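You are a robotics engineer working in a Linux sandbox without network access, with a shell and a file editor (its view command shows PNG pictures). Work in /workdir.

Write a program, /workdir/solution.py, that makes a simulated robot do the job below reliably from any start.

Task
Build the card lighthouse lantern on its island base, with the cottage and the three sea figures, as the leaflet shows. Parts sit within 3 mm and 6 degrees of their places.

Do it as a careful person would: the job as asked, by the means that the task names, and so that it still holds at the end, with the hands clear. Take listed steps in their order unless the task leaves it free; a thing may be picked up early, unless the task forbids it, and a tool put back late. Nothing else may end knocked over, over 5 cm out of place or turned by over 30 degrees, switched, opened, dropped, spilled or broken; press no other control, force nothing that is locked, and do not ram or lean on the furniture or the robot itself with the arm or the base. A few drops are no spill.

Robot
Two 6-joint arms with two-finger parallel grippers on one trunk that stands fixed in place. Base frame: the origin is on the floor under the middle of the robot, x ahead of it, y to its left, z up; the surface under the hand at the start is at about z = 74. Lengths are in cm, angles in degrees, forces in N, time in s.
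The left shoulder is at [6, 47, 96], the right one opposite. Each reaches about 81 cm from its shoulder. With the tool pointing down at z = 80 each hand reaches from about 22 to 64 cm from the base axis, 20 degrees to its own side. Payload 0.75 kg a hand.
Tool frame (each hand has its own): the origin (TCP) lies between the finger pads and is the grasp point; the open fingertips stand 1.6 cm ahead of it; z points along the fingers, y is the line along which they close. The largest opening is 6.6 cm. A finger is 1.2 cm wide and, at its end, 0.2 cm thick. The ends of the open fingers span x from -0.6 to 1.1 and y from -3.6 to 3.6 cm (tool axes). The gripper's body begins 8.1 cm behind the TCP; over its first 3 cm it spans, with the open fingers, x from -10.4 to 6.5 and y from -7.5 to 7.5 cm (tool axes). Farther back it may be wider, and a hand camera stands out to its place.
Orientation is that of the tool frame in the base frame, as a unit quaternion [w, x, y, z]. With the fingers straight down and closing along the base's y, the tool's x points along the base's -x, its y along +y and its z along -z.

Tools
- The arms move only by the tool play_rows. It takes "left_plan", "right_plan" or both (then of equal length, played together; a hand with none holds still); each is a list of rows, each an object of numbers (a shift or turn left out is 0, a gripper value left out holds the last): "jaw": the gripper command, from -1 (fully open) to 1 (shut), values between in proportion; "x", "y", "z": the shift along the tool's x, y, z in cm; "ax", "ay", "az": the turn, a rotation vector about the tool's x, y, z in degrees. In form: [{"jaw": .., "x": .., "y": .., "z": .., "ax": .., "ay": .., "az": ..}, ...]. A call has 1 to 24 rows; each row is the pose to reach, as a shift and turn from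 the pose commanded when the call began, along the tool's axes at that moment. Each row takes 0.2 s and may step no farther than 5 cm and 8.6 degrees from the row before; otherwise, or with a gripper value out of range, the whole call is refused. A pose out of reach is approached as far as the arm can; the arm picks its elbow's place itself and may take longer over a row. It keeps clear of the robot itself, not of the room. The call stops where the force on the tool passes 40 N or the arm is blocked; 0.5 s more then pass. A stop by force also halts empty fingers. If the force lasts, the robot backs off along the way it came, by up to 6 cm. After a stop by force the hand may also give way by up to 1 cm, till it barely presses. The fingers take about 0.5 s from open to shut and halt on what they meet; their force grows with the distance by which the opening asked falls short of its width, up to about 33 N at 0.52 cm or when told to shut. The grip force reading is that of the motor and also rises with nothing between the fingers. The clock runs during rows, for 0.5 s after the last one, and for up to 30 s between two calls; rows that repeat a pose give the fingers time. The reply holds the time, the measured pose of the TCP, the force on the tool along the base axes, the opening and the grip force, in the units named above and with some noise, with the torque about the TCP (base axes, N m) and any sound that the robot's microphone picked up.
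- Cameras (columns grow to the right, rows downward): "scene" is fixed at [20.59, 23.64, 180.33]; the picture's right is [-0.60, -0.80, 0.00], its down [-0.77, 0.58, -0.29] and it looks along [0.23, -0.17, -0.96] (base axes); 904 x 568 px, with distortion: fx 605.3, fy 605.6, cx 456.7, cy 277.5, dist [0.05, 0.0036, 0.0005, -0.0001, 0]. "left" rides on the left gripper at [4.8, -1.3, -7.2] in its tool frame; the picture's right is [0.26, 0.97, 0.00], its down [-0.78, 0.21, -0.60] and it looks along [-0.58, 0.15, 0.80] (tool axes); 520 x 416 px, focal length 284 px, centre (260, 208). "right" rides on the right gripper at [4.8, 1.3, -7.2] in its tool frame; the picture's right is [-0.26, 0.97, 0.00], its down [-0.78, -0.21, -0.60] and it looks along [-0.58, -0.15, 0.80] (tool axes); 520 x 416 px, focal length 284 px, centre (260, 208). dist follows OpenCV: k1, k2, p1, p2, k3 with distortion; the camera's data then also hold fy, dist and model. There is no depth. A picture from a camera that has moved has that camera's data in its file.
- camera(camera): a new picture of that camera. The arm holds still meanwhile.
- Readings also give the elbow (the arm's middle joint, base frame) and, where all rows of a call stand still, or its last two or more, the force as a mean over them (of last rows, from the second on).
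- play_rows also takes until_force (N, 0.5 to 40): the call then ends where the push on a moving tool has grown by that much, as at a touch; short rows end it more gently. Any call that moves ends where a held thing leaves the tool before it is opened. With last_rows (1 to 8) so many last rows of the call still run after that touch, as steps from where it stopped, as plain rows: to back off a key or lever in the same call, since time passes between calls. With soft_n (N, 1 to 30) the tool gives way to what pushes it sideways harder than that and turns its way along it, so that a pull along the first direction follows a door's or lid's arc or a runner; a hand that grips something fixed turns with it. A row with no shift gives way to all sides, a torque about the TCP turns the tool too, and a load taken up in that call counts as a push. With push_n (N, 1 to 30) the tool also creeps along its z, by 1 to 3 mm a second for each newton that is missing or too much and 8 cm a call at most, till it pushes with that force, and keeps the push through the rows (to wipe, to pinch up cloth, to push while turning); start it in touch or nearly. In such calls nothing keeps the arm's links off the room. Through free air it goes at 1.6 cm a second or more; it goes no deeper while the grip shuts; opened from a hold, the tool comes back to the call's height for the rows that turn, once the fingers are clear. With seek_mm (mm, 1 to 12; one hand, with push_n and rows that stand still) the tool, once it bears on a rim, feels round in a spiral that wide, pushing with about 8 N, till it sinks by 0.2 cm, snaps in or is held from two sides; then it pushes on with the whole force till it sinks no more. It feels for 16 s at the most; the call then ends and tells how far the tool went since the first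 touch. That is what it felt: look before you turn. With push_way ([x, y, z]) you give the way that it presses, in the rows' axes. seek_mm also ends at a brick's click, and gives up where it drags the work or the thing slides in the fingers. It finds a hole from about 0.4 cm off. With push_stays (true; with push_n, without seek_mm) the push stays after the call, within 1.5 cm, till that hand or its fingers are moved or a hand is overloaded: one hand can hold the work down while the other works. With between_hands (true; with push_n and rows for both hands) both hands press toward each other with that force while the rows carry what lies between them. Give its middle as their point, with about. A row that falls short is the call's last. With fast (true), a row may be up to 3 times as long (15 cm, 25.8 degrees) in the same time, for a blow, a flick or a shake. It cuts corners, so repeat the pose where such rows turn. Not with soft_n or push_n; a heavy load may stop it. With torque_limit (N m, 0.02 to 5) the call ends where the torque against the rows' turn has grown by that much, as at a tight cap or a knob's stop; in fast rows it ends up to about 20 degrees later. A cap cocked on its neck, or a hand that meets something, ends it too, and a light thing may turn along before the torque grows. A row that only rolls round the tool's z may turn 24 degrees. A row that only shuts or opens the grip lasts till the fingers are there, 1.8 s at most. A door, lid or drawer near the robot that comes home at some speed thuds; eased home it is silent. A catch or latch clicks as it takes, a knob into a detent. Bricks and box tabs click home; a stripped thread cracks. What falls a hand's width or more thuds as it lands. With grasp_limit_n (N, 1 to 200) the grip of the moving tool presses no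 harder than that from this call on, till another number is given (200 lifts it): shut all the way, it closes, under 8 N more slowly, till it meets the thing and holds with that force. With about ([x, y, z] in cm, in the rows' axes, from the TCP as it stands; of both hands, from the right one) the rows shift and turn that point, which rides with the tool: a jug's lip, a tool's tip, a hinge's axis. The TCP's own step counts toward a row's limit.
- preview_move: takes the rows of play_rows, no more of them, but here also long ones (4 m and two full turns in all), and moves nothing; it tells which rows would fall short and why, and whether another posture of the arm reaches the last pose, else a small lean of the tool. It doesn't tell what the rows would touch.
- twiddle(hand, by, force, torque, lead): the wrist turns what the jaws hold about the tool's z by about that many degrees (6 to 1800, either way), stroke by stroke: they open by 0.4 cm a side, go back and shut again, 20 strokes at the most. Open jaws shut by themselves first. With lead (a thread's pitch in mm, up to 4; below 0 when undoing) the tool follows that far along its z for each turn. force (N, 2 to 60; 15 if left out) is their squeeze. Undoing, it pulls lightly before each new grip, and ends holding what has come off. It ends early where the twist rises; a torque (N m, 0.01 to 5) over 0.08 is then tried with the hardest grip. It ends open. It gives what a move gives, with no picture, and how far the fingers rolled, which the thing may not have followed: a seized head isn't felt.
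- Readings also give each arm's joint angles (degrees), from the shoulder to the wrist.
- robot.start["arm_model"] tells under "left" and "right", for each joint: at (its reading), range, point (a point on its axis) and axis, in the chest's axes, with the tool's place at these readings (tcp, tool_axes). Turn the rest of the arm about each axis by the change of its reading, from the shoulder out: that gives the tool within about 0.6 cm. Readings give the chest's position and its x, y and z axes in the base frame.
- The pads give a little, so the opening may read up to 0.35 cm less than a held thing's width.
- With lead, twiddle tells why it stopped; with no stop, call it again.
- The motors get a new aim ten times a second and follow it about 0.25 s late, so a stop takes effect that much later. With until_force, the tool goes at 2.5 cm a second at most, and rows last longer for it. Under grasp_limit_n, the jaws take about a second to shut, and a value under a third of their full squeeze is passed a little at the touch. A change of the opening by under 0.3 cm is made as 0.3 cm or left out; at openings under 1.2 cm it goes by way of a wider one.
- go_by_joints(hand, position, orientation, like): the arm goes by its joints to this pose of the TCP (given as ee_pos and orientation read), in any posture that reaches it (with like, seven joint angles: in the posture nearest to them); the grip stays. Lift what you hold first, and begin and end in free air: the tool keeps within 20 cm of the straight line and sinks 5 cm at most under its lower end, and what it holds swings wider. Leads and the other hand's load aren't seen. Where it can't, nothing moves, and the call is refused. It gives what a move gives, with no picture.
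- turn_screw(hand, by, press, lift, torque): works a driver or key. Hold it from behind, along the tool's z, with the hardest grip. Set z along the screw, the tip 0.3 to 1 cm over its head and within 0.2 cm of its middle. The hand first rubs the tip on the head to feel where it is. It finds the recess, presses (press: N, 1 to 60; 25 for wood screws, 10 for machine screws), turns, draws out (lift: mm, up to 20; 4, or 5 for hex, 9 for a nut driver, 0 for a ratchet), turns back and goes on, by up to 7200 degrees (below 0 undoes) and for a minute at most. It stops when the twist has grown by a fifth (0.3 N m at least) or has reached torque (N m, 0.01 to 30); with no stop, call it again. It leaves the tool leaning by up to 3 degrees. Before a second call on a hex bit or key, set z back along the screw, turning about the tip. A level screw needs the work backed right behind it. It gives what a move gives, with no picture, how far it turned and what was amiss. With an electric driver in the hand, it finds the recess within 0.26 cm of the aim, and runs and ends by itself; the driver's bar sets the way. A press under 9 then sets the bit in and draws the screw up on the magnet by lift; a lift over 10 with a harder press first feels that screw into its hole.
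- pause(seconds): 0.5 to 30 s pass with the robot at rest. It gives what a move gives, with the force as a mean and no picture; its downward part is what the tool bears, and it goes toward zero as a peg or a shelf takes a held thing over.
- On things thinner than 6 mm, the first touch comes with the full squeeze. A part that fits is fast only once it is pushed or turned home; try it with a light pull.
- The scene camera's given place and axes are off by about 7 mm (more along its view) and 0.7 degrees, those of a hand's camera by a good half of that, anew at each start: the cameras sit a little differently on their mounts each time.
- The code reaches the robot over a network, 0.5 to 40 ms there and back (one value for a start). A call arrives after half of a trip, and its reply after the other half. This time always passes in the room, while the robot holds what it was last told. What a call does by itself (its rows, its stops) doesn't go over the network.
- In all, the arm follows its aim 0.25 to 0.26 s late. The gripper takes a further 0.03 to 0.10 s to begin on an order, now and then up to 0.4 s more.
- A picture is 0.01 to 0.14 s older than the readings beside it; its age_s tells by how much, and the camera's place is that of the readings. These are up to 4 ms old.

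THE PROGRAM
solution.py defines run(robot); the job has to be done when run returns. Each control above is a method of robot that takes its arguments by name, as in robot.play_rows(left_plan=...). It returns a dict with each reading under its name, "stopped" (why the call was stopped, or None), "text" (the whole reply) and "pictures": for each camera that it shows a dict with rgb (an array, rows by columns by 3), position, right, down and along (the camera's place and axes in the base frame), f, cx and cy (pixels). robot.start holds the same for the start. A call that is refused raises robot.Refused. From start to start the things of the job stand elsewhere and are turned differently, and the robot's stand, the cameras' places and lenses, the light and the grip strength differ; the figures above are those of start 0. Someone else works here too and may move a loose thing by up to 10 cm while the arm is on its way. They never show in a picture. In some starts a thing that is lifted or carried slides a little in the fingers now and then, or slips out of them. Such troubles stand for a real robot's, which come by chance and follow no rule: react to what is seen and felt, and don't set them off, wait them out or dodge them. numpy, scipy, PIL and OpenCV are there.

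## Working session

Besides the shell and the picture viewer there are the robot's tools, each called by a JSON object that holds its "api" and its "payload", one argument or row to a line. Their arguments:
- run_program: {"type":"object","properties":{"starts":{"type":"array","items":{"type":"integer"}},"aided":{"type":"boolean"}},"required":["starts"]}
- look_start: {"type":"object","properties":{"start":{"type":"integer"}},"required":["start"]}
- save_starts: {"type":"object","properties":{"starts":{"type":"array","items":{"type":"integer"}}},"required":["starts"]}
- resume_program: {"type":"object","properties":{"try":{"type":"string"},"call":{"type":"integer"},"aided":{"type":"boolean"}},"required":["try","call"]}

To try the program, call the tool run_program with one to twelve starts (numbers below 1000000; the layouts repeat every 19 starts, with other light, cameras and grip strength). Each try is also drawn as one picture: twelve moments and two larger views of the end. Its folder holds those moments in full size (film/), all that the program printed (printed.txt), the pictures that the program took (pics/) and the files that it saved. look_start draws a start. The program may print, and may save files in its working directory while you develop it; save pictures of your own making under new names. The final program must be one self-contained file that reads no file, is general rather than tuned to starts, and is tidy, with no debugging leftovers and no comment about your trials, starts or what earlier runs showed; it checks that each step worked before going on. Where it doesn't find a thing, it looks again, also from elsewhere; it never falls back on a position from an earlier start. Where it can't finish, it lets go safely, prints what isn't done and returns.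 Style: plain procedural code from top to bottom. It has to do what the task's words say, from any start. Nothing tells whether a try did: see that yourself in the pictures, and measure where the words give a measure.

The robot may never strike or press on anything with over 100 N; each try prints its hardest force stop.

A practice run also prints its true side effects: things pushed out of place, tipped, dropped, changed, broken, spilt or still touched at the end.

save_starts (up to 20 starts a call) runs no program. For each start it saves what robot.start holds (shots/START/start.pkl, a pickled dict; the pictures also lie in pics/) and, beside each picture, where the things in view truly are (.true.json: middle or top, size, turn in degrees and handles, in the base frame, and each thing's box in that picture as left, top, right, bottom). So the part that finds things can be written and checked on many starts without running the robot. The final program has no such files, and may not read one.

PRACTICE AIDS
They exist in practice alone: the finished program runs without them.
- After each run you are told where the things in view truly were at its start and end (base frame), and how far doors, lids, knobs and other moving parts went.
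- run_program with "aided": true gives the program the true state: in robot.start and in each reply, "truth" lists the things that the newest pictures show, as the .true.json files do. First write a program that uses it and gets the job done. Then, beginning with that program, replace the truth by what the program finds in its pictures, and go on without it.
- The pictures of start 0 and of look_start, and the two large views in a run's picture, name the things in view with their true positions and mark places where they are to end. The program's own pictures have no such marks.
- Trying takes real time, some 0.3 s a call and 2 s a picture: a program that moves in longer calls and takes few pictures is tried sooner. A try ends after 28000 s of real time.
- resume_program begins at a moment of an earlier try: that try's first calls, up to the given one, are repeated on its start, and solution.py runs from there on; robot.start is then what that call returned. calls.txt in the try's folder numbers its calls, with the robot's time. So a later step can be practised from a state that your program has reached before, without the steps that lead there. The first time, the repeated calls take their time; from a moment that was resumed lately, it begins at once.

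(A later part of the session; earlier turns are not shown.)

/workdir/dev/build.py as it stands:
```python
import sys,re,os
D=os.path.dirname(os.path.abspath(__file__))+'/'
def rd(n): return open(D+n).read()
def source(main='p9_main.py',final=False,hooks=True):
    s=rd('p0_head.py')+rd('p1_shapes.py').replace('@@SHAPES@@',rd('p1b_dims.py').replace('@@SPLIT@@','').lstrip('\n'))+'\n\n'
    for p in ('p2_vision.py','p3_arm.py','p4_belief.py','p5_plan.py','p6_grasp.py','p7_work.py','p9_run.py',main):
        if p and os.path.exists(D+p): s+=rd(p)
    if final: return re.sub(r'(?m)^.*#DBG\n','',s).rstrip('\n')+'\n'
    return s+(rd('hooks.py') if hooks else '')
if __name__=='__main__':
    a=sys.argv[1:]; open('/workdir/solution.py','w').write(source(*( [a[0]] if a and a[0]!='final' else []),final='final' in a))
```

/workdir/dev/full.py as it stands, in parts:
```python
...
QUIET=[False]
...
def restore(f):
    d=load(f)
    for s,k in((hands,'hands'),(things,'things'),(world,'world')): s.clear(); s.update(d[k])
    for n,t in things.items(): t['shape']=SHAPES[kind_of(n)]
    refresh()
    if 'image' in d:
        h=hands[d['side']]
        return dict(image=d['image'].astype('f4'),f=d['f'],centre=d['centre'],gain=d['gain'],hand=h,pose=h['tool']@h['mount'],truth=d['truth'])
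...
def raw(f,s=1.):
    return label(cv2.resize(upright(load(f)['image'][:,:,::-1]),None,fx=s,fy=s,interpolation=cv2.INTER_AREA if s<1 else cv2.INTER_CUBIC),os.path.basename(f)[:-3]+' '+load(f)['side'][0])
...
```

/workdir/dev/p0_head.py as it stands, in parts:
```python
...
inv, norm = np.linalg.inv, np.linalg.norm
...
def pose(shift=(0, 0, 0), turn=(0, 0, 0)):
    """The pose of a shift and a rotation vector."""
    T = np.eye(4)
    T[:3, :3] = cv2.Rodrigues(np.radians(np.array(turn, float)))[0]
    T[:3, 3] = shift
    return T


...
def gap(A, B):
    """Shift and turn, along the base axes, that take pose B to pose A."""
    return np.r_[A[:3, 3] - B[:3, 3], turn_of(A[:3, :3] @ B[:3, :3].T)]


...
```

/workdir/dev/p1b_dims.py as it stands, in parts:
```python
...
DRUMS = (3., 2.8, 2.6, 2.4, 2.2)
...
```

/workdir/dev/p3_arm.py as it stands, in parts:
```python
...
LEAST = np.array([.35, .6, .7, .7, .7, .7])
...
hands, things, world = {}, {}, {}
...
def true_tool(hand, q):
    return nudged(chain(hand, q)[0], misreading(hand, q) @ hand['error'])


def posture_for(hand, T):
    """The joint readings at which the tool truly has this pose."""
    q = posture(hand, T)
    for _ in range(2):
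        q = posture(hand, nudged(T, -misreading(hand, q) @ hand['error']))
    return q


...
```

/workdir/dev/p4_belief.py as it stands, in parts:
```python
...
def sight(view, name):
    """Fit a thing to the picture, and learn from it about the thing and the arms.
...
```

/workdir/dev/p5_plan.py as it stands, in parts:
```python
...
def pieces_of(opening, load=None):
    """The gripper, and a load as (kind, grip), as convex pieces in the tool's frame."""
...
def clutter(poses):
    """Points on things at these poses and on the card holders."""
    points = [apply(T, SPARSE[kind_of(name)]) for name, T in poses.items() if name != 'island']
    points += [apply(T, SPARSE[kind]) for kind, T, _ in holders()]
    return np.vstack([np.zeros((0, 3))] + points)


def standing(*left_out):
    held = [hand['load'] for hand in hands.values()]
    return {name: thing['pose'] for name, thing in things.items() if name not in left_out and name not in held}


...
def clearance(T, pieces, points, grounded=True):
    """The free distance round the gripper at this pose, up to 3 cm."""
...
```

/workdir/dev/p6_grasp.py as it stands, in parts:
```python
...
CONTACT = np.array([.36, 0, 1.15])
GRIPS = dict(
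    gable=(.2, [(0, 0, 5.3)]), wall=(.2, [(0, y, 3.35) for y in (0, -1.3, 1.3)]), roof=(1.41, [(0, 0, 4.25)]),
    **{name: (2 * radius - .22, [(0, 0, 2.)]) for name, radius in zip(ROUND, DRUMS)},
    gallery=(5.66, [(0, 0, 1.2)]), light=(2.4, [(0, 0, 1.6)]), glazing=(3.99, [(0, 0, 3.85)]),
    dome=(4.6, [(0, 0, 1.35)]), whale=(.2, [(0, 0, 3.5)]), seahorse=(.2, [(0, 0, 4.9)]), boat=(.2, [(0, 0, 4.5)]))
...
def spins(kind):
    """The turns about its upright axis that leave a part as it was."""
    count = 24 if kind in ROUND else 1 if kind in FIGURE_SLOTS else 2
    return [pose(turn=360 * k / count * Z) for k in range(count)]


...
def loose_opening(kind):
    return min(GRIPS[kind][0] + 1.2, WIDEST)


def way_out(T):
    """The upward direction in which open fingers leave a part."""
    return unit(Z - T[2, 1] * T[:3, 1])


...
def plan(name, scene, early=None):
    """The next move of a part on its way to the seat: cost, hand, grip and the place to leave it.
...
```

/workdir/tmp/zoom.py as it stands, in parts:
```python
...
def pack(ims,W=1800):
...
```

```bash
cd /workdir; cat dev/p2_vision.py; cat dev/full.py; cat tmp/cmp.py tmp/crop.py
```

```text
# ---------------------------------------------------------------- fitting shapes to pictures

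OPPONENT = np.array([[1, -1, 0], [.5, .5, -1], [.2, .2, .2]], np.float32).T
PROFILE = np.arange(-3.75, 4, .5)
WINDOW = np.exp(-.5 * (PROFILE / 2.4) ** 2) / np.exp(-.5 * (PROFILE / 2.4) ** 2).sum()
SHADOWS = inv(.35 ** 2 + .25 ** 2 * np.eye(4))
SCATTER = np.random.default_rng(0).standard_normal((1200, 6))


def body(shape, T, name=None):
    return dict(shape=shape, pose=T, name=name)


def view_of(picture):
    """A picture as an ideal pinhole view, with the camera's pose as it is read."""
    image = picture['rgb']
    centre = np.array([picture['cx'], picture['cy']]) - .5
    f = picture['f']
    if 'dist' in picture:
        given = np.array([[f, 0, centre[0]], [0, picture['fy'], centre[1]], [0, 0, 1]])
        ideal = np.array([[f, 0, centre[0]], [0, f, centre[1]], [0, 0, 1]])
        image = cv2.undistort(image, given, np.array(picture['dist'], float), None, ideal)
    T = pose(picture['position'])
    T[:3, :3] = Rotation.from_matrix(np.array([picture[k] for k in ('right', 'down', 'along')]).T).as_matrix()
    return dict(image=image.astype(np.float32), f=f, centre=centre, pose=T, gain=np.ones(3, np.float32))


def project(view, points):
    """Pixels and depths of points."""
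    P = apply(inv(view['pose']), points)
    return P[..., :2] / np.maximum(P[..., 2:], .05) * view['f'] + view['centre'], P[..., 2]


def rays_at(view, pixels):
    slopes = (pixels - view['centre']) / view['f']
    return np.concatenate([slopes, np.ones_like(slopes[..., :1])], -1) @ view['pose'][:3, :3].T


def in_frame(view, pixels, margin):
    return ((pixels > margin) & (pixels < np.array(view['image'].shape[1::-1]) - 1 - margin)).all(-1)


def sample(image, pixels):
    grid = pixels.reshape(-1, pixels.shape[-2], 2).astype(np.float32)
    found = cv2.remap(image, grid, None, cv2.INTER_LINEAR, borderMode=cv2.BORDER_REPLICATE)
    return found.reshape(pixels.shape[:-1] + image.shape[2:])


def cast(view, pixels, bodies):
    """What the bodies would show at these pixels: depth, colour, paint and the body's number."""
    rays = rays_at(view, pixels).reshape(-1, 3)
    near, shade = np.full(len(rays), 1e-3), np.ones(len(rays), np.float32)
    paint, owner = np.zeros(len(rays), int), np.full(len(rays), -1)
    for k, b in enumerate(bodies):
        shape, R = b['shape'], b['pose'][:3, :3]
        eye, local = (view['pose'][:3, 3] - b['pose'][:3, 3]) @ R, rays @ R
        to = shape['centre'] - eye
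        close = np.flatnonzero(unit(local) @ to >= np.sqrt(to @ to - shape['radius'] ** 2)
                               if norm(to) > shape['radius'] else near)
        if not len(close):
            continue
        V = shape['tris'] - eye
        dual = np.cross(V[:, [1, 2, 0]], V[:, [2, 0, 1]])
        dual = (dual / ((dual[:, 0] * V[:, 0]).sum(1) + 1e-12)[:, None, None]).astype(np.float32)
        u, v, w = (local[close].astype(np.float32) @ dual[:, i].T for i in range(3))
        hits = (u + v + w) * (np.minimum(np.minimum(u, v), w) >= 0)
        holes = shape['paint'] == PAINT_NAMES.index('hole')
        if holes.any():
            skin = np.ptp(shape['tris'][:, :, 2], axis=1) + abs(shape['tris'][:, 0, 2] - DECK) < .02
            hits[np.ix_(hits[:, holes].any(1), skin)] = 0
        face = hits.argmax(1)
        hit = hits[np.arange(len(face)), face]
        nearer = hit > near[close]
        close, face = close[nearer], face[nearer]
        upward = shape['normals'] @ R[2] * -np.sign((shape['normals'] * V[:, 0]).sum(1))
        near[close], paint[close], owner[close] = hit[nearer], shape['paint'][face], k
        shade[close] = np.maximum(.64 + .36 * upward[face], .45)
    colour = np.minimum(COLOURS[paint] * shade[:, None] * view['gain'], 250)
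    size = pixels.shape[:-1]
    return (1 / near).reshape(size), colour.reshape(size + (3,)), paint.reshape(size), owner.reshape(size)


def expose(view, bodies):
    """Take the picture's brightness and colour cast from the large known surfaces in it."""
    height, width = view['image'].shape[:2]
    pixels = np.stack(np.meshgrid(np.arange(6, width, 12.), np.arange(6, height, 12.)), -1)
    view['gain'] = np.ones(3, np.float32)
    _, colour, paint, _ = cast(view, pixels, bodies)
    seen = sample(cv2.blur(view['image'], (5, 5)), pixels)
    ratio = np.log((seen + 4) / (colour + 4))
    known = np.isin(paint, [PAINT_NAMES.index(p) for p in ('table', 'mat', 'sea', 'sand', 'tan', 'red', 'white')])
    known &= (np.ptp(ratio, axis=-1) < .35) & (ratio.mean(-1) > -.8) & (seen.max(-1) < 252)
    if known.sum() > 12:
        view['gain'] = np.exp(np.median(ratio[known], axis=0)).astype(np.float32)


def outline(view, movers, others, cell, span):
    """Points on the movers' visible edges, with the colours expected across each of them."""
    eye, points, tangents = view['pose'][:3, 3], [], []
    for b in movers:
        shape = b['shape']
        E = shape['edges'] - apply(inv(b['pose']), eye)
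        plane = np.cross(E[:, 0], E[:, 1])
        shown = (shape['sharp'] | ((plane * E[:, 2]).sum(1) * (plane * E[:, 3]).sum(1) > 0))[shape['edge_of']]
        points.append(apply(b['pose'], shape['points'][shown]))
        tangents.append(unit(E[:, 1] - E[:, 0])[shape['edge_of'][shown]] @ b['pose'][:3, :3].T)
    points, tangents = np.vstack(points), np.vstack(tangents)
    pixels, depth = project(view, points)
    along = project(view, points + .01 * tangents)[0] - pixels
    normals = unit(along)[:, ::-1] * [1, -1]
    keep = np.flatnonzero(in_frame(view, pixels, 4) & (depth > 1.5) & (norm(along, axis=1) * depth > .002 * view['f']))
    keep = keep[np.argsort(depth[keep])]
    slant = np.round(np.arctan2(normals[keep, 1], normals[keep, 0]) * 4 / np.pi) % 4
    lane = np.round((pixels[keep] * normals[keep] * np.sign(normals[keep] @ [1, .41])[:, None]).sum(1) / 1.5) % 3
    cells = np.c_[pixels[keep] // cell, slant, lane] @ [1, 1e3, 1e6, 1e7]
    keep = keep[np.unique(cells, return_index=True)[1]]
    bodies = movers + others
    reach, colour, _, _ = cast(view, pixels[keep, None] + normals[keep, None] * [[-.25], [.25]], bodies)
    keep = keep[(reach.max(1) > depth[keep] - .06) & (norm(colour[:, 0] - colour[:, 1], axis=1) > 12)]
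    keep = keep[np.linspace(0, len(keep) - 1, min(len(keep), 450)).astype(int)]
    reach, colour, _, owner = cast(view, pixels[keep, None] + normals[keep, None] * span[:, None], bodies)
    free = ~((owner >= len(movers)) & (reach < depth[keep, None] - .5)).any(1)
    keep = keep[free]
    return points[keep], pixels[keep], normals[keep], colour[free]


def flow(view, points, pivot):
    """How the points' pixels move with a small shift and turn about the pivot (points x 2 x 6)."""
    P = apply(inv(view['pose']), points)
    D = view['pose'][:3, :3].T
    lens = (D[None, :2] - P[:, :2, None] / P[:, 2:, None] * D[None, 2:]) * view['f'] / P[:, 2:, None]
    return np.concatenate([lens, np.radians(np.cross((points - pivot)[:, None], lens))], 2)


def tint(colours):
    """Colour coordinates that shading changes little."""
    return np.log(colours + 12) @ (OPPONENT * np.float32([1, 1, .5]))


def search(view, movers, others, pivot, mean, spread):
    """Try many motions of the movers, drawn from a Gaussian, for the colours on both sides of their edges."""
    points, pixels, normals, colour = outline(view, movers, others, 6, np.array([-2., 2.]))
    wanted = tint(colour)
    useful = np.flatnonzero(norm(wanted[:, 0] - wanted[:, 1], axis=1) > .1)
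    if len(useful) < 8:
        return mean
    useful = useful[np.linspace(0, len(useful) - 1, min(len(useful), 160)).astype(int)]
    points, normals, wanted = points[useful], normals[useful], wanted[useful]
    J = np.einsum('ni,nij->nj', normals, flow(view, points, pivot))
    seen = tint(cv2.GaussianBlur(view['image'], (0, 0), 1))
    start, prior, best = mean, inv(spread), mean
    for _ in range(5):
        width = np.clip(.5 * np.sqrt(np.median(((J @ spread) * J).sum(1))), 2, 6)
        tries = np.vstack([best, mean + SCATTER @ np.linalg.cholesky(spread).T])
        turns = Rotation.from_rotvec(np.radians(tries[:, 3:])).as_matrix()
        at = project(view, (points - pivot) @ turns.transpose(0, 2, 1) + pivot + tries[:, None, :3])[0]
        left, right = sample(seen, at - width * normals), sample(seen, at + width * normals)
        miss = [((side - wanted[:, i]) ** 2).sum(-1) for i, side in enumerate((left, right))]
        jump = wanted[:, 1] - wanted[:, 0]
        contrast = np.clip(((right - left) * jump).sum(-1) / (jump ** 2).sum(-1), 0, 1)
        score = (contrast * (np.exp(-miss[0] / .05) + np.exp(-miss[1] / .05))).mean(1) / 2
        score -= .002 * (((tries - start) @ prior) * (tries - start)).sum(1)
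        elite = tries[np.argsort(-score)[:25]]
        best, mean, spread = elite[0], elite[:12].mean(0), .8 * np.cov(elite.T) + .08 * spread
    return best


def match(view, pixels, normals, colour, reach):
    """How well the picture agrees with the expected colours, for shifts across each edge.

    Light and shadow are unknown, so each stretch of one colour may be brighter or darker than expected.
    """
    shifts = np.arange(-reach, reach + .1, .5)
    across = np.arange(PROFILE[0] - reach, PROFILE[-1] + reach + .1, .5)
    line = pixels[:, None] + normals[:, None] * across[:, None]
    sideways = normals[:, None, ::-1] * [1, -1]
    seen = sum(sample(view['image'], line + k * sideways) for k in (-1.2, 0, 1.2)) / 3
    seen = sliding_window_view(seen, len(PROFILE), axis=1).swapaxes(2, 3)
    stretch = np.cumsum(norm(np.diff(colour, axis=1, prepend=colour[:, :1]), axis=2) > 10, 1)
    stretch = np.clip(stretch - stretch[:, 7:8] + 1, 0, 3)[:, None] == np.arange(4)[:, None]
    parts = gaussian_filter1d(colour[:, None] * stretch[..., None], 1.7, axis=2, mode='nearest')
    plain = parts.sum(1, keepdims=True)
    A, miss = [(c @ OPPONENT * np.sqrt(WINDOW)[:, None]).reshape(*c.shape[:2], -1)
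               / (.05 * (WINDOW @ plain).mean(-1, keepdims=True) + 1) for c in (parts, seen - plain)]
    light = np.linalg.solve(A @ A.swapaxes(1, 2) + SHADOWS, A @ miss.swapaxes(1, 2)).swapaxes(1, 2)
    wanted = np.einsum('nsk,nkpc->nspc', np.maximum(1 + light, .1), parts)
    (seen_mean, seen), (wanted_mean, wanted), (_, plain) = [
        (WINDOW @ c, (c - (WINDOW @ c)[:, :, None]) @ OPPONENT / ((WINDOW @ c).mean(-1) + 15)[..., None, None])
        for c in (seen, wanted, plain)]
    seen_size, wanted_size, plain_size = (np.sqrt((c ** 2).sum(-1) @ WINDOW) for c in (seen, wanted, plain))
    likeness = np.maximum((seen * wanted).sum(-1) @ WINDOW / (seen_size * wanted_size + 1e-6), 0)
    strength = np.minimum(np.minimum(seen_size / (.45 * plain_size + .015), 2.4 * wanted_size / (seen_size + 1e-6)), 1)
    same = np.exp(-((tint(seen_mean) - tint(wanted_mean)) ** 2).sum(-1) / .06 - ((light @ SHADOWS) * light).sum(-1) / 10)
    return shifts, likeness ** 3 * seen_size, likeness ** 4 * strength * same, np.minimum(plain_size[:, 0] / .12, 1)


def edge_offsets(view, movers, others, reach, cell):
    """For points on the movers' edges: how far off the edge lies in the picture, and how sure that is."""
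    points, pixels, normals, colour = outline(view, movers, others, cell, PROFILE)
    if len(points) < 4:
        return points[:0], normals[:0], np.zeros(0), np.zeros(0), np.zeros(0)
    shifts, height, grade, worth = match(view, pixels, normals, colour, reach)
    peak = (height[:, 1:-1] >= height[:, :-2]) & (height[:, 1:-1] > height[:, 2:])
    rated = peak * grade[:, 1:-1]
    k, rows = (rated * np.exp(-.5 * (shifts[1:-1] / reach) ** 2)).argmax(1), np.arange(len(points))
    a, b, c = height[rows, k], height[rows, k + 1], height[rows, k + 2]
    offsets = shifts[k + 1] + .25 * np.clip((c - a) / (2 * b - a - c + 1e-9), -1, 1)
    return points, normals, offsets, rated[rows, k], worth


def fit(view, movers, others, pivot, spread, coarse=True):
    """The rigid motion of the movers that fits them to the picture, given its expected covariance.

    Returns the motion as a pose and as shift and turn about the pivot, its covariance, the share of
    the expected edges that was found, and their number.
    """
    def shifted(step):
        M = pose(pivot + step[:3], step[3:]) @ pose(-pivot)
        return M, [dict(b, pose=M @ b['pose']) for b in movers]

    step, prior = np.zeros(6), inv(spread)
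    if coarse:
        step = search(view, movers, others, pivot, step, spread)
    information, share, count = prior, 0., 0
    cell = np.clip(movers[0]['shape']['radius'] * view['f'] / max(norm(pivot - view['pose'][:3, 3]), 1) / 12, 2.5, 6)
    for reach, slack in ((7, 3), (4, 1.5), (2.5, .8), (2, .7))[0 if coarse else 1:]:
        points, normals, offsets, grade, worth = edge_offsets(view, shifted(step)[1], others, reach, cell)
        if len(points) < 4:
            break
        J = np.einsum('ni,nij->nj', normals, flow(view, points, pivot + step[:3]))
        change = np.zeros(6)
        for scale in np.geomspace(reach, slack, 6):
            weight = grade * worth / (1 + ((offsets - J @ change) / scale) ** 2) ** 2
            information = J.T @ (J * weight[:, None]) + prior
            change = np.linalg.solve(information, J.T @ (weight * offsets) - prior @ step)
        step = np.r_[step[:3] + change[:3], turn_of(pose(turn=change[3:]) @ pose(turn=step[3:]))]
        found = (grade > .3) & (abs(offsets - J @ change) < 1.2)
        share, count = worth @ found / (worth.sum() + 1e-9), int(found.sum())
    return dict(motion=shifted(step)[0], step=step, spread=inv(information), share=share, count=count)


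def spread_of(shift, turn):
    return np.diag(np.r_[np.broadcast_to(shift, 3), np.broadcast_to(turn, 3)] ** 2.)


# dev loader: whole program without hooks; restore() a saved state
import os,sys,pickle,json,time,glob
sys.path.insert(0,'/workdir/dev'); sys.path.insert(0,'/workdir/tmp')
import build
from zoom import pack,load
QUIET=[False]
def _fmt(x):
    if isinstance(x,(float,np.floating)): return f'{x:.2f}'
    if isinstance(x,np.ndarray): return '['+' '.join(f'{v:.2f}' for v in x.ravel())+']'
    return str(x)
def note(*a):
    if not QUIET[0]: print(*map(_fmt,a))
def keep(v): pass
def truth(n): return None
exec(compile(build.source(main=None,hooks=False),'sol','exec'))
np.set_printoptions(precision=2,suppress=True,linewidth=170)
def restore(f):
    d=load(f)
    for s,k in((hands,'hands'),(things,'things'),(world,'world')): s.clear(); s.update(d[k])
    for n,t in things.items(): t['shape']=SHAPES[kind_of(n)]
    refresh()
    if 'image' in d:
        h=hands[d['side']]
        return dict(image=d['image'].astype('f4'),f=d['f'],centre=d['centre'],gain=d['gain'],hand=h,pose=h['tool']@h['mount'],truth=d['truth'])
def upright(im): return np.ascontiguousarray(im[::-1,::-1]) if im.shape[1]/im.shape[0]==1.25 else im
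def overlay(view,movers,others,s=1.,box=None,reach=2.5):
    im=cv2.resize(view['image'][:,:,::-1].astype('u1'),None,fx=s,fy=s,interpolation=cv2.INTER_CUBIC)
    pts,n,off,g,w=edge_offsets(view,movers,others,reach,3)
    for p,o,gg in zip(project(view,pts)[0],off,g):
        col=(0,255,0) if gg>.3 and abs(o)<1.2 else (0,0,255)
        cv2.circle(im,tuple(int(v) for v in ((p+.5)*s-.5)*16),int(16*(.6+s/8)),col,-1,cv2.LINE_AA,4)
    if box is not None:
        if box is True:
            px=project(view,pts)[0]; box=(*(px.min(0)-12),*(px.max(0)+12)) if len(px) else (0,0,50,50)
        x0,y0,x1,y1=[max(0,int(v*s)) for v in box]; im=im[y0:y1,x0:x1]
    return np.ascontiguousarray(im[::-1,::-1]) if view['image'].shape[1]==520 else im
def show(view,names,s=1.,box=None):
    B=scenery(view['hand']); return overlay(view,[b for b in B if b['name'] in names],[b for b in B if b['name'] not in names],s,box)
def render(view,bodies):
    h,w=view['image'].shape[:2]; out=[]
    for y in range(0,h,16):
        out.append(cast(view,np.stack(np.meshgrid(np.arange(w)*1.,np.arange(y,min(h,y+16))*1.),-1),bodies)[1])
    return upright(np.vstack(out)[:,:,::-1].astype('u1'))
def label(im,t): im=np.ascontiguousarray(im); cv2.putText(im,str(t),(3,14),0,.5,(0,255,255),1,cv2.LINE_AA); return im
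def raw(f,s=1.):
    return label(cv2.resize(upright(load(f)['image'][:,:,::-1]),None,fx=s,fy=s,interpolation=cv2.INTER_AREA if s<1 else cv2.INTER_CUBIC),os.path.basename(f)[:-3]+' '+load(f)['side'][0])
def folder(a):
    r,_,s=a.partition('_'); return sorted(glob.glob(f'/workdir/runs/{int(r):03d}_start{s or "*"}'))[0]
import sys; sys.path.insert(0,'/workdir/dev')
from full import *
# cmp.py run name half W ns... : real | rendered | overlay
d=folder(sys.argv[1]); name=sys.argv[2]; half=float(sys.argv[3]); W=int(sys.argv[4]); ims=[]
for n in sys.argv[5:]:
    v=restore(f'{d}/s{int(n):03d}.pk'); sight(v,'island')
    for p in neighbours(name,things[name]['pose']): sight(v,p)
    doubt(name,.1,2); sight(v,name); sight(v,name)
    c,z=project(v,middle(name)); r=half*v['f']/z; s=W/2/r
    M=np.array([[s,0,W/2-s*c[0]],[0,s,W/2-s*c[1]]])
    real=cv2.warpAffine(v['image'][:,:,::-1].astype('u1'),M,(W,W),flags=cv2.INTER_CUBIC)
    g=(np.stack(np.meshgrid(np.arange(W)*1.,np.arange(W)*1.),-1)-M[:,2])/s
    B=scenery(v['hand']); ren=np.vstack([cast(v,g[y:y+20],B)[1] for y in range(0,W,20)])[:,:,::-1].astype('u1')
    ov=real.copy(); pts,nn,off,gr,w=edge_offsets(v,[b for b in B if b['name']==name],[b for b in B if b['name']!=name],2,2.5)
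    for p,o,gg in zip(project(v,pts)[0],off,gr): cv2.circle(ov,tuple(int(x) for x in M@[*p,1]),2,(0,255,0) if gg>.3 and abs(o)<1.2 else (0,0,255),-1)
    ims+=[label(i[::-1,::-1],n) for i in (real,ren,ov)]
cv2.imwrite('/workdir/tmp/a.png',pack(ims,3*W+10))
import sys; sys.path.insert(0,'/workdir/dev')
from full import *
# crop.py run name half scale ns... : crops around a thing; scale<0 -> with overlay
d=folder(sys.argv[1]); ns=[]; name=sys.argv[2]; half=float(sys.argv[3]); W=int(sys.argv[4]); QUIET[0]=True
for a in sys.argv[5:]: ns+=list(range(int(a.split('-')[0]),int(a.split('-')[-1])+1))
ims=[]
for n in ns:
    v=restore(f'{d}/s{n:03d}.pk')
    P=middle(name) if name in things else apply(things['island']['pose'],eval(name))
    c,z=project(v,P); r=half*v['f']/z; s=abs(W)/2/r
    im=v['image'][:,:,::-1].astype('u1')
    M=np.array([[s,0,abs(W)/2-s*c[0]],[0,s,abs(W)/2-s*c[1]]]); out=cv2.warpAffine(im,M,(abs(W),abs(W)),flags=cv2.INTER_CUBIC)
    if W<0:
        sight(v,'island'); B=scenery(v['hand']); mv=[b for b in B if b['name'] and b['name']!='island']
        for b in mv:
            if norm(middle(b['name'])-P)<half*2:
                for p in outline(v,[b],[o for o in B if o is not b],2,np.array([-.3,.3]))[1]: cv2.circle(out,tuple(int(x) for x in M@[*p,1]),1,(0,255,0) if b['name']==name else (0,0,255),-1)
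    ims.append(label(out[::-1,::-1],f"{n} {v['hand']['side'][0]}"))
cv2.imwrite('/workdir/tmp/a.png',pack(ims,1600))
```

```bash
cd /workdir; export OMP_NUM_THREADS=1 OPENBLAS_NUM_THREADS=1; python tmp/cmp.py 21_5 light 4 300 80 >/dev/null; cp tmp/a.png tmp/b.png; python tmp/cmp.py 21_9 gallery 5 300 91 92 > /dev/null; python - <<'E'
import sys; sys.path.insert(0,'dev')
from full import *
a=cv2.imread('tmp/b.png'); b=cv2.imread('tmp/a.png')
cv2.imwrite('tmp/a.png',pack([a,raw('runs/021_start5/s080.pk',.72),b,raw('runs/021_start9/s092.pk',1)],1450))
E
```

```text
(no output)
```

View /workdir/tmp/a.png

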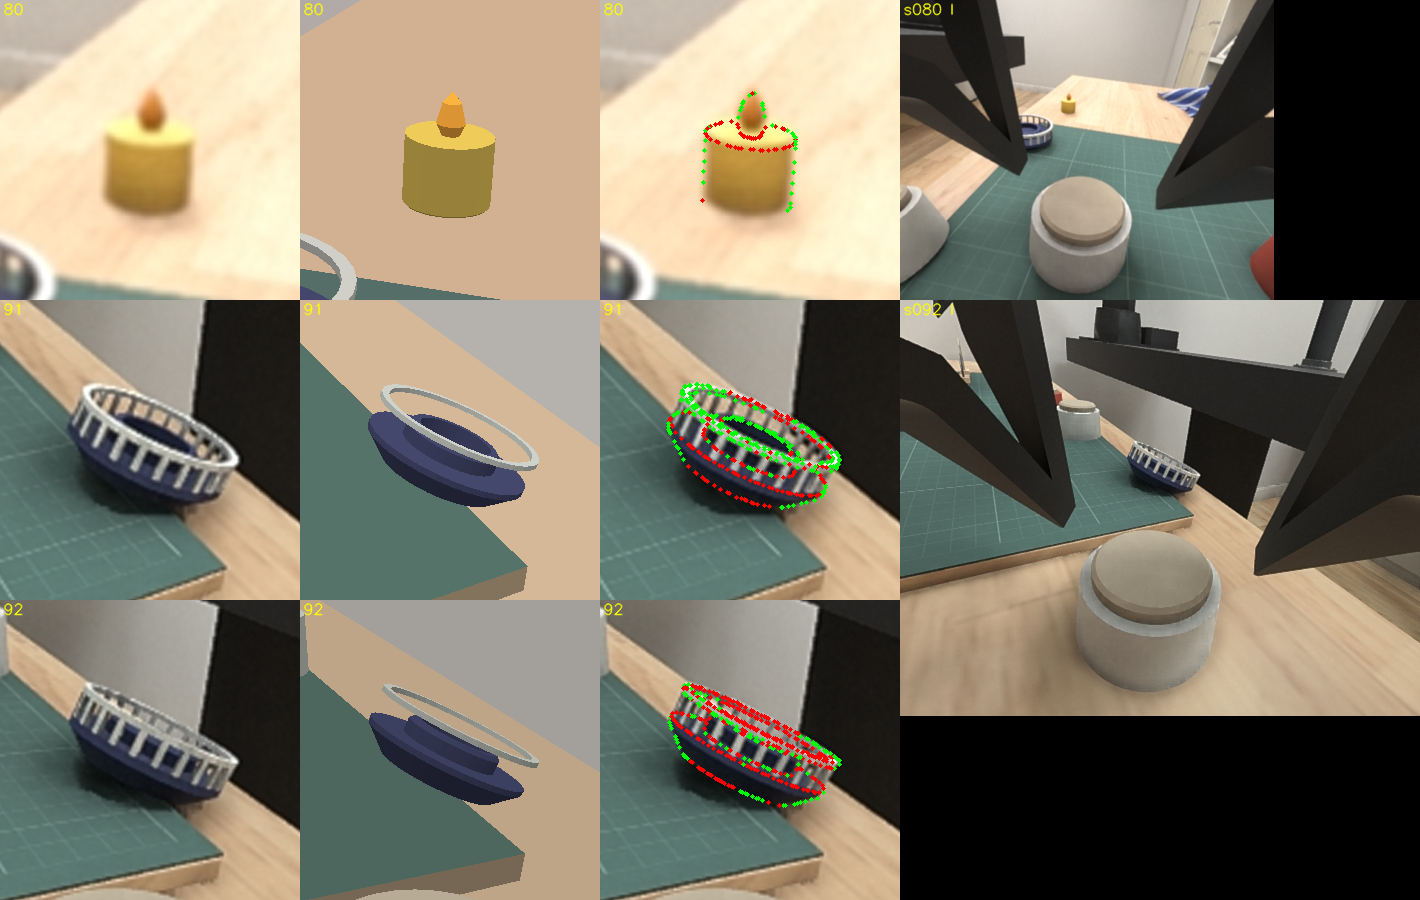

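```bash
cd /workdir; export OMP_NUM_THREADS=1 OPENBLAS_NUM_THREADS=1; sed -n 690,708p runs/021_start5/log.txt | cut -c1-170 | grep -v -E "island|drum4|gallery|dome"; sed -n '305,313p' runs/021_start5/calls.txt | cut -c1-400; grep -E "FOUND" runs/021_start5/log.txt | cut -c1-150 | grep -E "drum|gall|glaz|dome|light"; python - <<'E'
import sys; sys.path.insert(0,'dev')
from full import *
cv2.imwrite('tmp/a.png',pack([raw(f'runs/021_start5/s{n:03d}.pk',.9) for n in (87,88,89)],1450))
E
```

```text
312|467|520 PLAN drum2 0.31 left 25.00 True [54.48 4.17 79.05]
313|468|521 travel left [-52.60 44.44 65.56 17.78 87.47 -139.95] 3
316|477|525 PIC 89 left [1.19 1.16 1.21]
316|477|525   sight left drum2 0.98 192 [0.03 0.01 0.01 -0.14 0.06 0.06] sd [0.05 0.08 0.07 0.29 0.31 0.80]
316|477|525   sight left drum2 0.99 188 [0.00 0.00 -0.00 -0.07 0.02 0.04] sd [0.01 0.03 0.04 0.23 0.24 0.71]
316|477|525   sight left drum5 0.99 83 [0.02 0.03 -0.08 0.14 -0.43 -2.05] sd [0.61 0.61 0.54 10.41 10.40 10.62]
318|480|527    steer [-0.05 -0.11 -0.06] [0.03 0.10 0.20 -0.03 -0.14 0.15]
319|480|527 PIC 90 left [1.05 1.03 1.07]
319|480|527   sight left drum2 1.00 213 [0.01 0.04 -0.04 -0.13 0.06 -0.05] sd [0.03 0.04 0.04 0.21 0.21 0.65]
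319|480|528   sight left drum2 1.00 214 [0.00 0.02 -0.02 -0.10 0.04 -0.04] sd [0.01 0.02 0.03 0.18 0.18 0.57]
319|480|528   sight left light 0.40 28 [0.01 0.62 0.33 -9.19 -1.69 -0.50] sd [0.49 0.53 0.47 8.66 8.66 9.35]
319|480|528   sight left light 0.42 31 [0.07 0.48 0.14 1.08 -1.83 0.86] sd [0.60 0.63 0.56 10.53 10.53 11.11]
319|480|528 FORGET light [33.64 38.39 75.22] ([34.0, 38.8, 75.5], 33.0, 0)
305 458.8 s play_rows
306 458.8 s camera
307 461.2 s go_by_joints
308 461.9 s go_by_joints
309 461.9 s camera
310 463.5 s go_by_joints
311 464.2 s go_by_joints
312 466.6 s play_rows
313 468.1 s play_rows
27|84|113 FOUND glazing [72.82 28.73 75.81] [0.70 0.02 0.26] 0.79 ([72.8, 28.7, 76.0], -64.0, 0)
27|84|113 FOUND dome [40.01 5.07 76.78] [-1.68 -0.48 -0.82] 0.68 ([40.2, 5.1, 76.8], 0.0, 0)
27|84|113 FOUND drum3 [61.51 30.75 76.43] [-0.60 -0.42 -1.71] 0.78 ([61.7, 30.8, 76.5], -175.0, 0)
27|84|113 FOUND drum5 [51.99 14.35 76.53] [-0.78 -1.09 -3.71] 0.93 ([52.2, 14.4, 76.5], -132.0, 0)
27|84|113 FOUND drum2 [39.90 14.55 76.52] [0.10 0.05 -2.68] 0.90 ([40.1, 14.6, 76.5], 115.0, 0)
27|84|113 FOUND gallery [32.10 25.29 75.72] [-0.17 0.21 7.81] 0.92 ([32.4, 25.3, 75.9], -87.0, 0)
27|84|113 FOUND drum1 [47.43 32.94 76.04] [-10.83 0.23 0.42] 0.82 ([47.7, 33.0, 76.1], -108.0, 11)
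27|84|113 FOUND drum4 [30.31 12.06 76.29] [-0.43 -15.08 0.17] 0.95 ([30.5, 12.1, 76.2], -101.0, 15)
27|84|113 FOUND light [33.64 38.85 75.33] [-0.42 1.59 0.01] 0.67 ([34.0, 38.8, 75.5], 33.0, 0)
```

View /workdir/tmp/a.png

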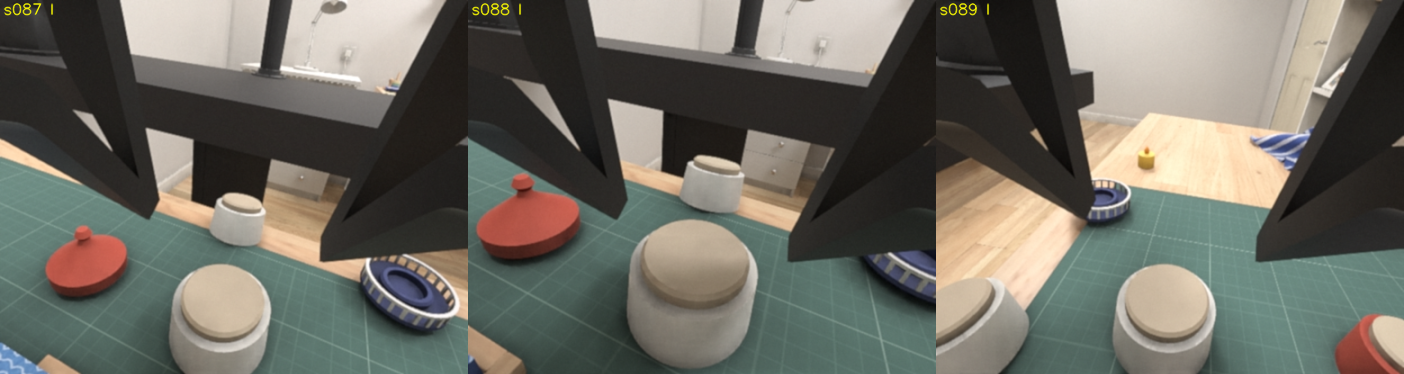

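```bash
cd /workdir; export OMP_NUM_THREADS=1 OPENBLAS_NUM_THREADS=1; ls runs/021_start5 | grep -v "^s[0-9]"; python - <<'E'
import sys; sys.path.insert(0,'dev')
from full import *
v=restore('runs/021_start5/s088.pk'); QUIET[0]=True
sight(v,'island'); sight(v,'drum2')
h=hands['left']; print(h['q'],h['opening'],h['sag'],h['command']); print(h['tool']); print(things['drum2']['pose']); print(DRUMS, GRIPS['drum2'])
print([ (t['name'],t['centre'],t['tilt']) for t in v['truth'] if 'drum' in t['name']])
print(inv(h['tool'])@things['drum2']['pose'])
cost,hh,grip,place=plan('drum2',standing('drum2'))
pieces, points = pieces_of(loose_opening('drum2')), clutter(standing('drum2'))
best=min((norm(gap(things['drum2']['pose']@s@grip,h['tool'])[3:]),k) for k,s in enumerate(spins('drum2')))
T=things['drum2']['pose']@spins('drum2')[best[1]]@grip; way=way_out(T); print(best,way)
goal, near, back = (posture_for(h, pose(d * way) @ T) for d in (0, 1.5, 2.6))
side = np.sign(near - goal + .3 * LEAST); b2 = goal + side * np.maximum(side * (back - goal), LEAST)
print(goal,back-goal,b2-goal,h['q']-goal)
for s in np.linspace(0,1,6):
    t=true_tool(h,b2+(goal-b2)*s); print(s,(inv(T)@t@pose(CONTACT))[:3,3]-CONTACT, clearance(t,pieces_of(6.6),clutter({'drum2':things['drum2']['pose']})))
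E
```

```text
calls.txt
end.pk
film
film.png
log.txt
pics
printed.txt
solution.py
[-36.74  45.82  71.23 -16.61  79.93 139.89] 6.6 [-0.04 -1.35 -0.38 -0.1   0.1  -0.06] [-36.9   45.69  71.21 -16.88  79.92 139.92]
[[ 0.9   0.16 -0.41 40.07]
 [ 0.14 -0.99 -0.06 14.61]
 [-0.42 -0.   -0.91 80.79]
 [ 0.    0.    0.    1.  ]]
[[ 0.99  0.1   0.   39.91]
 [-0.1   0.99 -0.   14.55]
 [-0.    0.    1.   74.98]
 [ 0.    0.    0.    1.  ]]
(3.0, 2.8, 2.6, 2.4, 2.2) (5.38, [(0, 0, 2.0)])
[('widest tower drum', [54.6, 4.2, 78.1], 0), ('wide tower drum', [40.1, 14.6, 76.5], 0), ('medium tower drum', [61.7, 30.8, 76.5], 0), ('narrow tower drum', [30.5, 12.1, 76.2], 15), ('narrowest tower drum', [52.2, 14.4, 76.5], 0)]
[[ 0.88  0.23 -0.42  2.27]
 [ 0.26 -0.97 -0.    0.06]
 [-0.4  -0.1  -0.91  5.34]
 [ 0.    0.    0.    1.  ]]
(np.float64(0.3869731031882387), 13) [ 0. -0.  1.]
[-36.65  48.65  71.37 -17.09  77.23 140.77] [-0.   -2.69 -0.3   0.16  2.85 -0.92] [ 0.35 -2.69  0.7   0.7   2.85 -0.92] [-0.09 -2.84 -0.14  0.48  2.7  -0.88]
0.0 [-0.99 -0.74 -1.96] 0.36894226
0.2 [-0.79 -0.58 -1.57] 0.4348936
0.4 [-0.59 -0.43 -1.18] 0.20977497
0.6000000000000001 [-0.39 -0.29 -0.79] 0.31217194
0.8 [-0.19 -0.14 -0.4 ] 0.3999052
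1.0 [ 0. -0. -0.] 0.4848783
```

```bash
cd /workdir; for s in 0 2 5 9; do echo == $s; grep -E "PLAN|TROUBLE|grasp miss|  left |FORGET|STOPPED|TEXT|wiggle|dipped|seen" runs/021_start$s/log.txt | python3 -c "
import sys,re
cur=None
def out(c):
    if c: print(c['n'],'t',c['t'],'seen',c['seen'],'dips',c['dip'],'wig',c['wig'],c['x'][:200])
for l in sys.stdin:
    t=l.split('|')[1]; r=l.split(' ',1)[1].strip()
    if r.startswith('PLAN'): out(cur); cur=dict(n=r[5:].split(' True')[0].split(' False')[0],t=t,seen=0,dip=0,wig=0,x='')
    elif not cur: continue
    elif r.startswith('seen'): cur['seen']+=1
    elif r.startswith('dipped'): cur['dip']+=1
    elif r.startswith('wiggle'): cur['wig']+=1
    elif r.startswith('grasp miss'): cur['x']+=' miss'+' '.join(r[11:].split()[:3])
    elif r.startswith('left'): cur['x']+=' left'+r[r.index('['):r.index(']')+1]
    else: cur['x']+=' '+r[:40]
out(cur)
"; done 2>&1 | grep -v "FORGET.*TROUBLE drum2"
```

```text
== 0
gable a 1.54 right 50.00 t 60 seen 2 dips 1 wig 8  miss[-0.06 0.05 0.03 left[-0.02 -0.01 0.01]
gable b 0.86 right 35.00 t 126 seen 2 dips 1 wig 6  miss[-0.01 0.00 0.02 left[0.03 -0.03 -0.01]
wall a 3.77 right 45.00 t 181 seen 2 dips 1 wig 2  miss[-0.00 -0.01 0.06 left[0.14 0.03 0.06]
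wall b 1.30 right 40.00 t 228 seen 2 dips 1 wig 1  miss[-0.16 -0.06 -0.00 left[-0.12 0.04 0.02]
roof 1.01 right 35.00 t 274 seen 2 dips 1 wig 0  miss[0.07 0.15 -0.09 left[0.02 -0.07 0.01]
drum1 0.14 left 25.00 t 324 seen 2 dips 4 wig 1  miss[-0.11 0.02 -0.00 left[0.00 0.03 0.01]
drum2 0.16 left 25.00 t 366 seen 2 dips 1 wig 0  miss[-0.11 -0.02 -0.05 left[0.04 -0.03 0.02]
drum3 0.33 left 35.00 t 414 seen 2 dips 1 wig 0  miss[-0.26 0.03 -0.07 left[-0.05 -0.03 0.05]
drum4 0.15 left 25.00 t 452 seen 2 dips 2 wig 1  miss[-0.14 -0.00 -0.11 left[-0.01 0.10 0.05]
drum5 0.19 left 25.00 t 499 seen 2 dips 1 wig 1  miss[-0.15 -0.07 -0.02 left[-0.02 -0.03 0.04]
gallery 0.20 left 25.00 t 542 seen 2 dips 2 wig 0  miss[-0.10 -0.04 -0.06 left[-0.01 0.03 0.04]
light 0.80 left 25.00 t 585 seen 2 dips 1 wig 0  miss[0.00 -0.03 0.03 left[0.02 0.02 0.06]
glazing 0.28 left 35.00 t 636 seen 3 dips 4 wig 1  miss[-0.12 -0.03 -0.02 left[-0.11 0.09 0.06]
dome 0.38 left 25.00 t 686 seen 2 dips 1 wig 1  miss[0.06 0.07 -0.09 left[-0.11 0.01 0.02]
whale 2.99 right 15.00 t 726 seen 2 dips 1 wig 8  miss[-0.00 -0.03 0.05 left[0.03 0.08 0.08]
whale 1.45 left 35.00 t 772 seen 2 dips 1 wig 0  miss[0.24 -0.04 -0.11 left[-0.04 0.05 0.07]
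seahorse 0.63 right 30.00 t 817 seen 2 dips 1 wig 1  miss[-0.01 -0.02 0.03 left[0.05 -0.02 -0.03]
boat 0.16 right 15.00 t 857 seen 2 dips 1 wig 4  miss[0.05 -0.03 0.04 left[-0.04 0.05 0.06]
== 2
gable a 0.55 right 35.00 t 285 seen 2 dips 1 wig 4  miss[0.03 0.01 0.04 left[0.01 0.04 0.02]
gable b 0.41 right 25.00 t 344 seen 2 dips 2 wig 8  miss[-0.01 -0.01 -0.06 left[0.01 0.04 -0.00]
wall a 1.46 right 40.00 t 398 seen 2 dips 1 wig 0  miss[-0.02 -0.06 0.02 left[0.12 -0.04 0.01]
wall b 0.62 right 25.00 t 441 seen 2 dips 1 wig 0  miss[0.12 0.04 0.04 left[-0.06 0.03 0.03]
roof 0.60 right 35.00 t 485 seen 0 dips 0 wig 0  TROUBLE roof it found no way there; noth
roof 0.61 right 35.00 t 499 seen 0 dips 0 wig 0  TROUBLE roof it found no way there; noth
roof 0.61 right 35.00 t 504 seen 0 dips 0 wig 0  TROUBLE roof it found no way there; noth
roof 0.61 right 35.00 t 509 seen 0 dips 0 wig 0  TROUBLE roof it found no way there; noth
roof 0.61 right 35.00 t 514 seen 0 dips 0 wig 0  TROUBLE roof it found no way there; noth
drum1 0.29 left 25.00 t 520 seen 2 dips 1 wig 1  miss[-0.14 0.01 -0.06 left[-0.04 0.03 0.02]
drum2 0.33 left 25.00 t 555 seen 2 dips 1 wig 1  miss[0.07 -0.02 -0.03 left[0.01 -0.04 0.05]
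drum3 0.34 left 35.00 t 597 seen 0 dips 0 wig 0  FORGET roof [32.37 -1.12 77.50] ([32.5,  TROUBLE drum3 things by the drum3 are no
drum3 0.35 left 35.00 t 609 seen 2 dips 1 wig 1  miss[-0.01 0.05 0.06 left[0.00 -0.01 0.01]
drum4 0.31 left 35.00 t 652 seen 2 dips 2 wig 0  miss[-0.06 -0.02 0.04 left[0.01 0.08 0.01]
drum5 2.33 left 45.00 t 698 seen 2 dips 1 wig 1  miss[-0.01 -0.04 0.04 left[0.04 0.03 0.04]
gallery 0.45 left 35.00 t 736 seen 2 dips 1 wig 0  miss[0.02 -0.02 0.05 left[-0.01 0.03 0.03]
light 1.06 left 35.00 t 774 seen 2 dips 2 wig 0  miss[0.02 -0.02 0.05 left[0.01 -0.05 0.04]
glazing 0.47 left 35.00 t 816 seen 11 dips 23 wig 64  miss[-0.08 -0.02 -0.02 TROUBLE glazing the glazing does not go  left[-0.00 0.11 0.10]
dome 0.44 left 35.00 t 958 seen 2 dips 1 wig 0  miss[0.02 0.04 0.11 left[0.04 -0.05 0.04]
whale 2.61 right 45.00 t 1002 seen 10 dips 5 wig 45  miss[0.03 -0.02 0.03 TROUBLE whale the whale does not go in left[0.00 0.03 0.08]
seahorse 0.28 right 25.00 t 1114 seen 2 dips 1 wig 0  miss[-0.01 0.01 0.06 left[-0.01 -0.06 -0.00]
boat 0.04 right 10.00 t 1157 seen 2 dips 1 wig 0  miss[-0.01 0.01 0.01 left[0.01 0.08 0.05]
== 5
gable a 0.54 right 35.00 t 84 seen 2 dips 1 wig 4  miss[-0.04 -0.02 0.04 left[-0.02 0.01 0.02]
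gable b 0.47 right 25.00 t 141 seen 2 dips 1 wig 5  miss[-0.04 0.00 0.09 left[0.04 -0.00 0.01]
wall a 1.51 right 40.00 t 198 seen 2 dips 1 wig 1  miss[-0.06 -0.03 0.06 left[0.07 -0.00 0.02]
wall b 0.63 right 25.00 t 238 seen 2 dips 1 wig 0  miss[0.03 0.01 0.05 left[-0.09 -0.00 0.02]
roof 0.41 right 30.00 t 285 seen 2 dips 2 wig 0  miss[-0.03 0.03 0.08 left[-0.07 0.07 -0.05]
drum1 0.27 left 25.00 t 327 seen 0 dips 0 wig 0  FORGET light [33.65 38.84 75.32] ([34.0, TROUBLE drum1 things by the drum1 are no
drum1 0.27 left 25.00 t 347 seen 2 dips 3 wig 2  miss[0.02 -0.09 -0.01 left[0.01 -0.03 0.02]
drum2 0.31 left 25.00 t 453 seen 0 dips 0 wig 0  miss[0.33 -0.56 0.68 TROUBLE drum2 the hand did not reach the
whale 1.10 right 40.00 t 518 seen 15 dips 8 wig 69  miss[-0.05 -0.01 0.05 TROUBLE whale the whale does not go in left[0.06 0.08 0.08]
seahorse 0.28 right 25.00 t 655 seen 4 dips 2 wig 19  miss[-0.04 -0.01 -0.01 left[0.03 -0.03 -0.01]
boat 0.04 right 10.00 t 718 seen 6 dips 4 wig 29  miss[0.04 -0.05 0.02 left[0.00 0.09 0.07]
== 9
light 3.33 right 35.00 t 58 seen 2 dips 1 wig 0  miss[-0.09 0.04 -0.09 left[0.03 -0.12 -0.01]
gable a 0.60 right 35.00 t 103 seen 5 dips 2 wig 14  miss[0.01 0.02 0.05 left[0.03 -0.03 0.02]
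gable b 0.56 right 30.00 t 169 seen 3 dips 1 wig 11  miss[-0.03 -0.03 0.04 left[0.02 0.04 0.02]
wall a 1.79 right 40.00 t 228 seen 3 dips 1 wig 0  miss[-0.03 0.02 0.01 left[0.06 -0.05 0.01]
wall b 0.76 right 25.00 t 277 seen 2 dips 1 wig 2  miss[0.00 -0.02 0.00 left[-0.07 0.00 0.02]
roof 0.43 right 30.00 t 321 seen 2 dips 1 wig 0  miss[0.02 -0.15 -0.05 left[-0.04 0.13 -0.02]
drum1 0.28 left 25.00 t 361 seen 2 dips 1 wig 1  miss[-0.19 0.08 -0.01 left[0.03 0.00 0.03]
whale 1.31 right 40.00 t 535 seen 2 dips 1 wig 13  miss[0.01 0.04 0.05 left[0.00 0.04 0.08]
seahorse 0.31 right 25.00 t 589 seen 2 dips 1 wig 8  miss[-0.05 0.03 0.00 left[-0.02 -0.04 -0.00]
boat 0.04 right 10.00 t 635 seen 2 dips 1 wig 4  miss[0.06 -0.02 0.02 left[-0.04 0.05 0.05]
```

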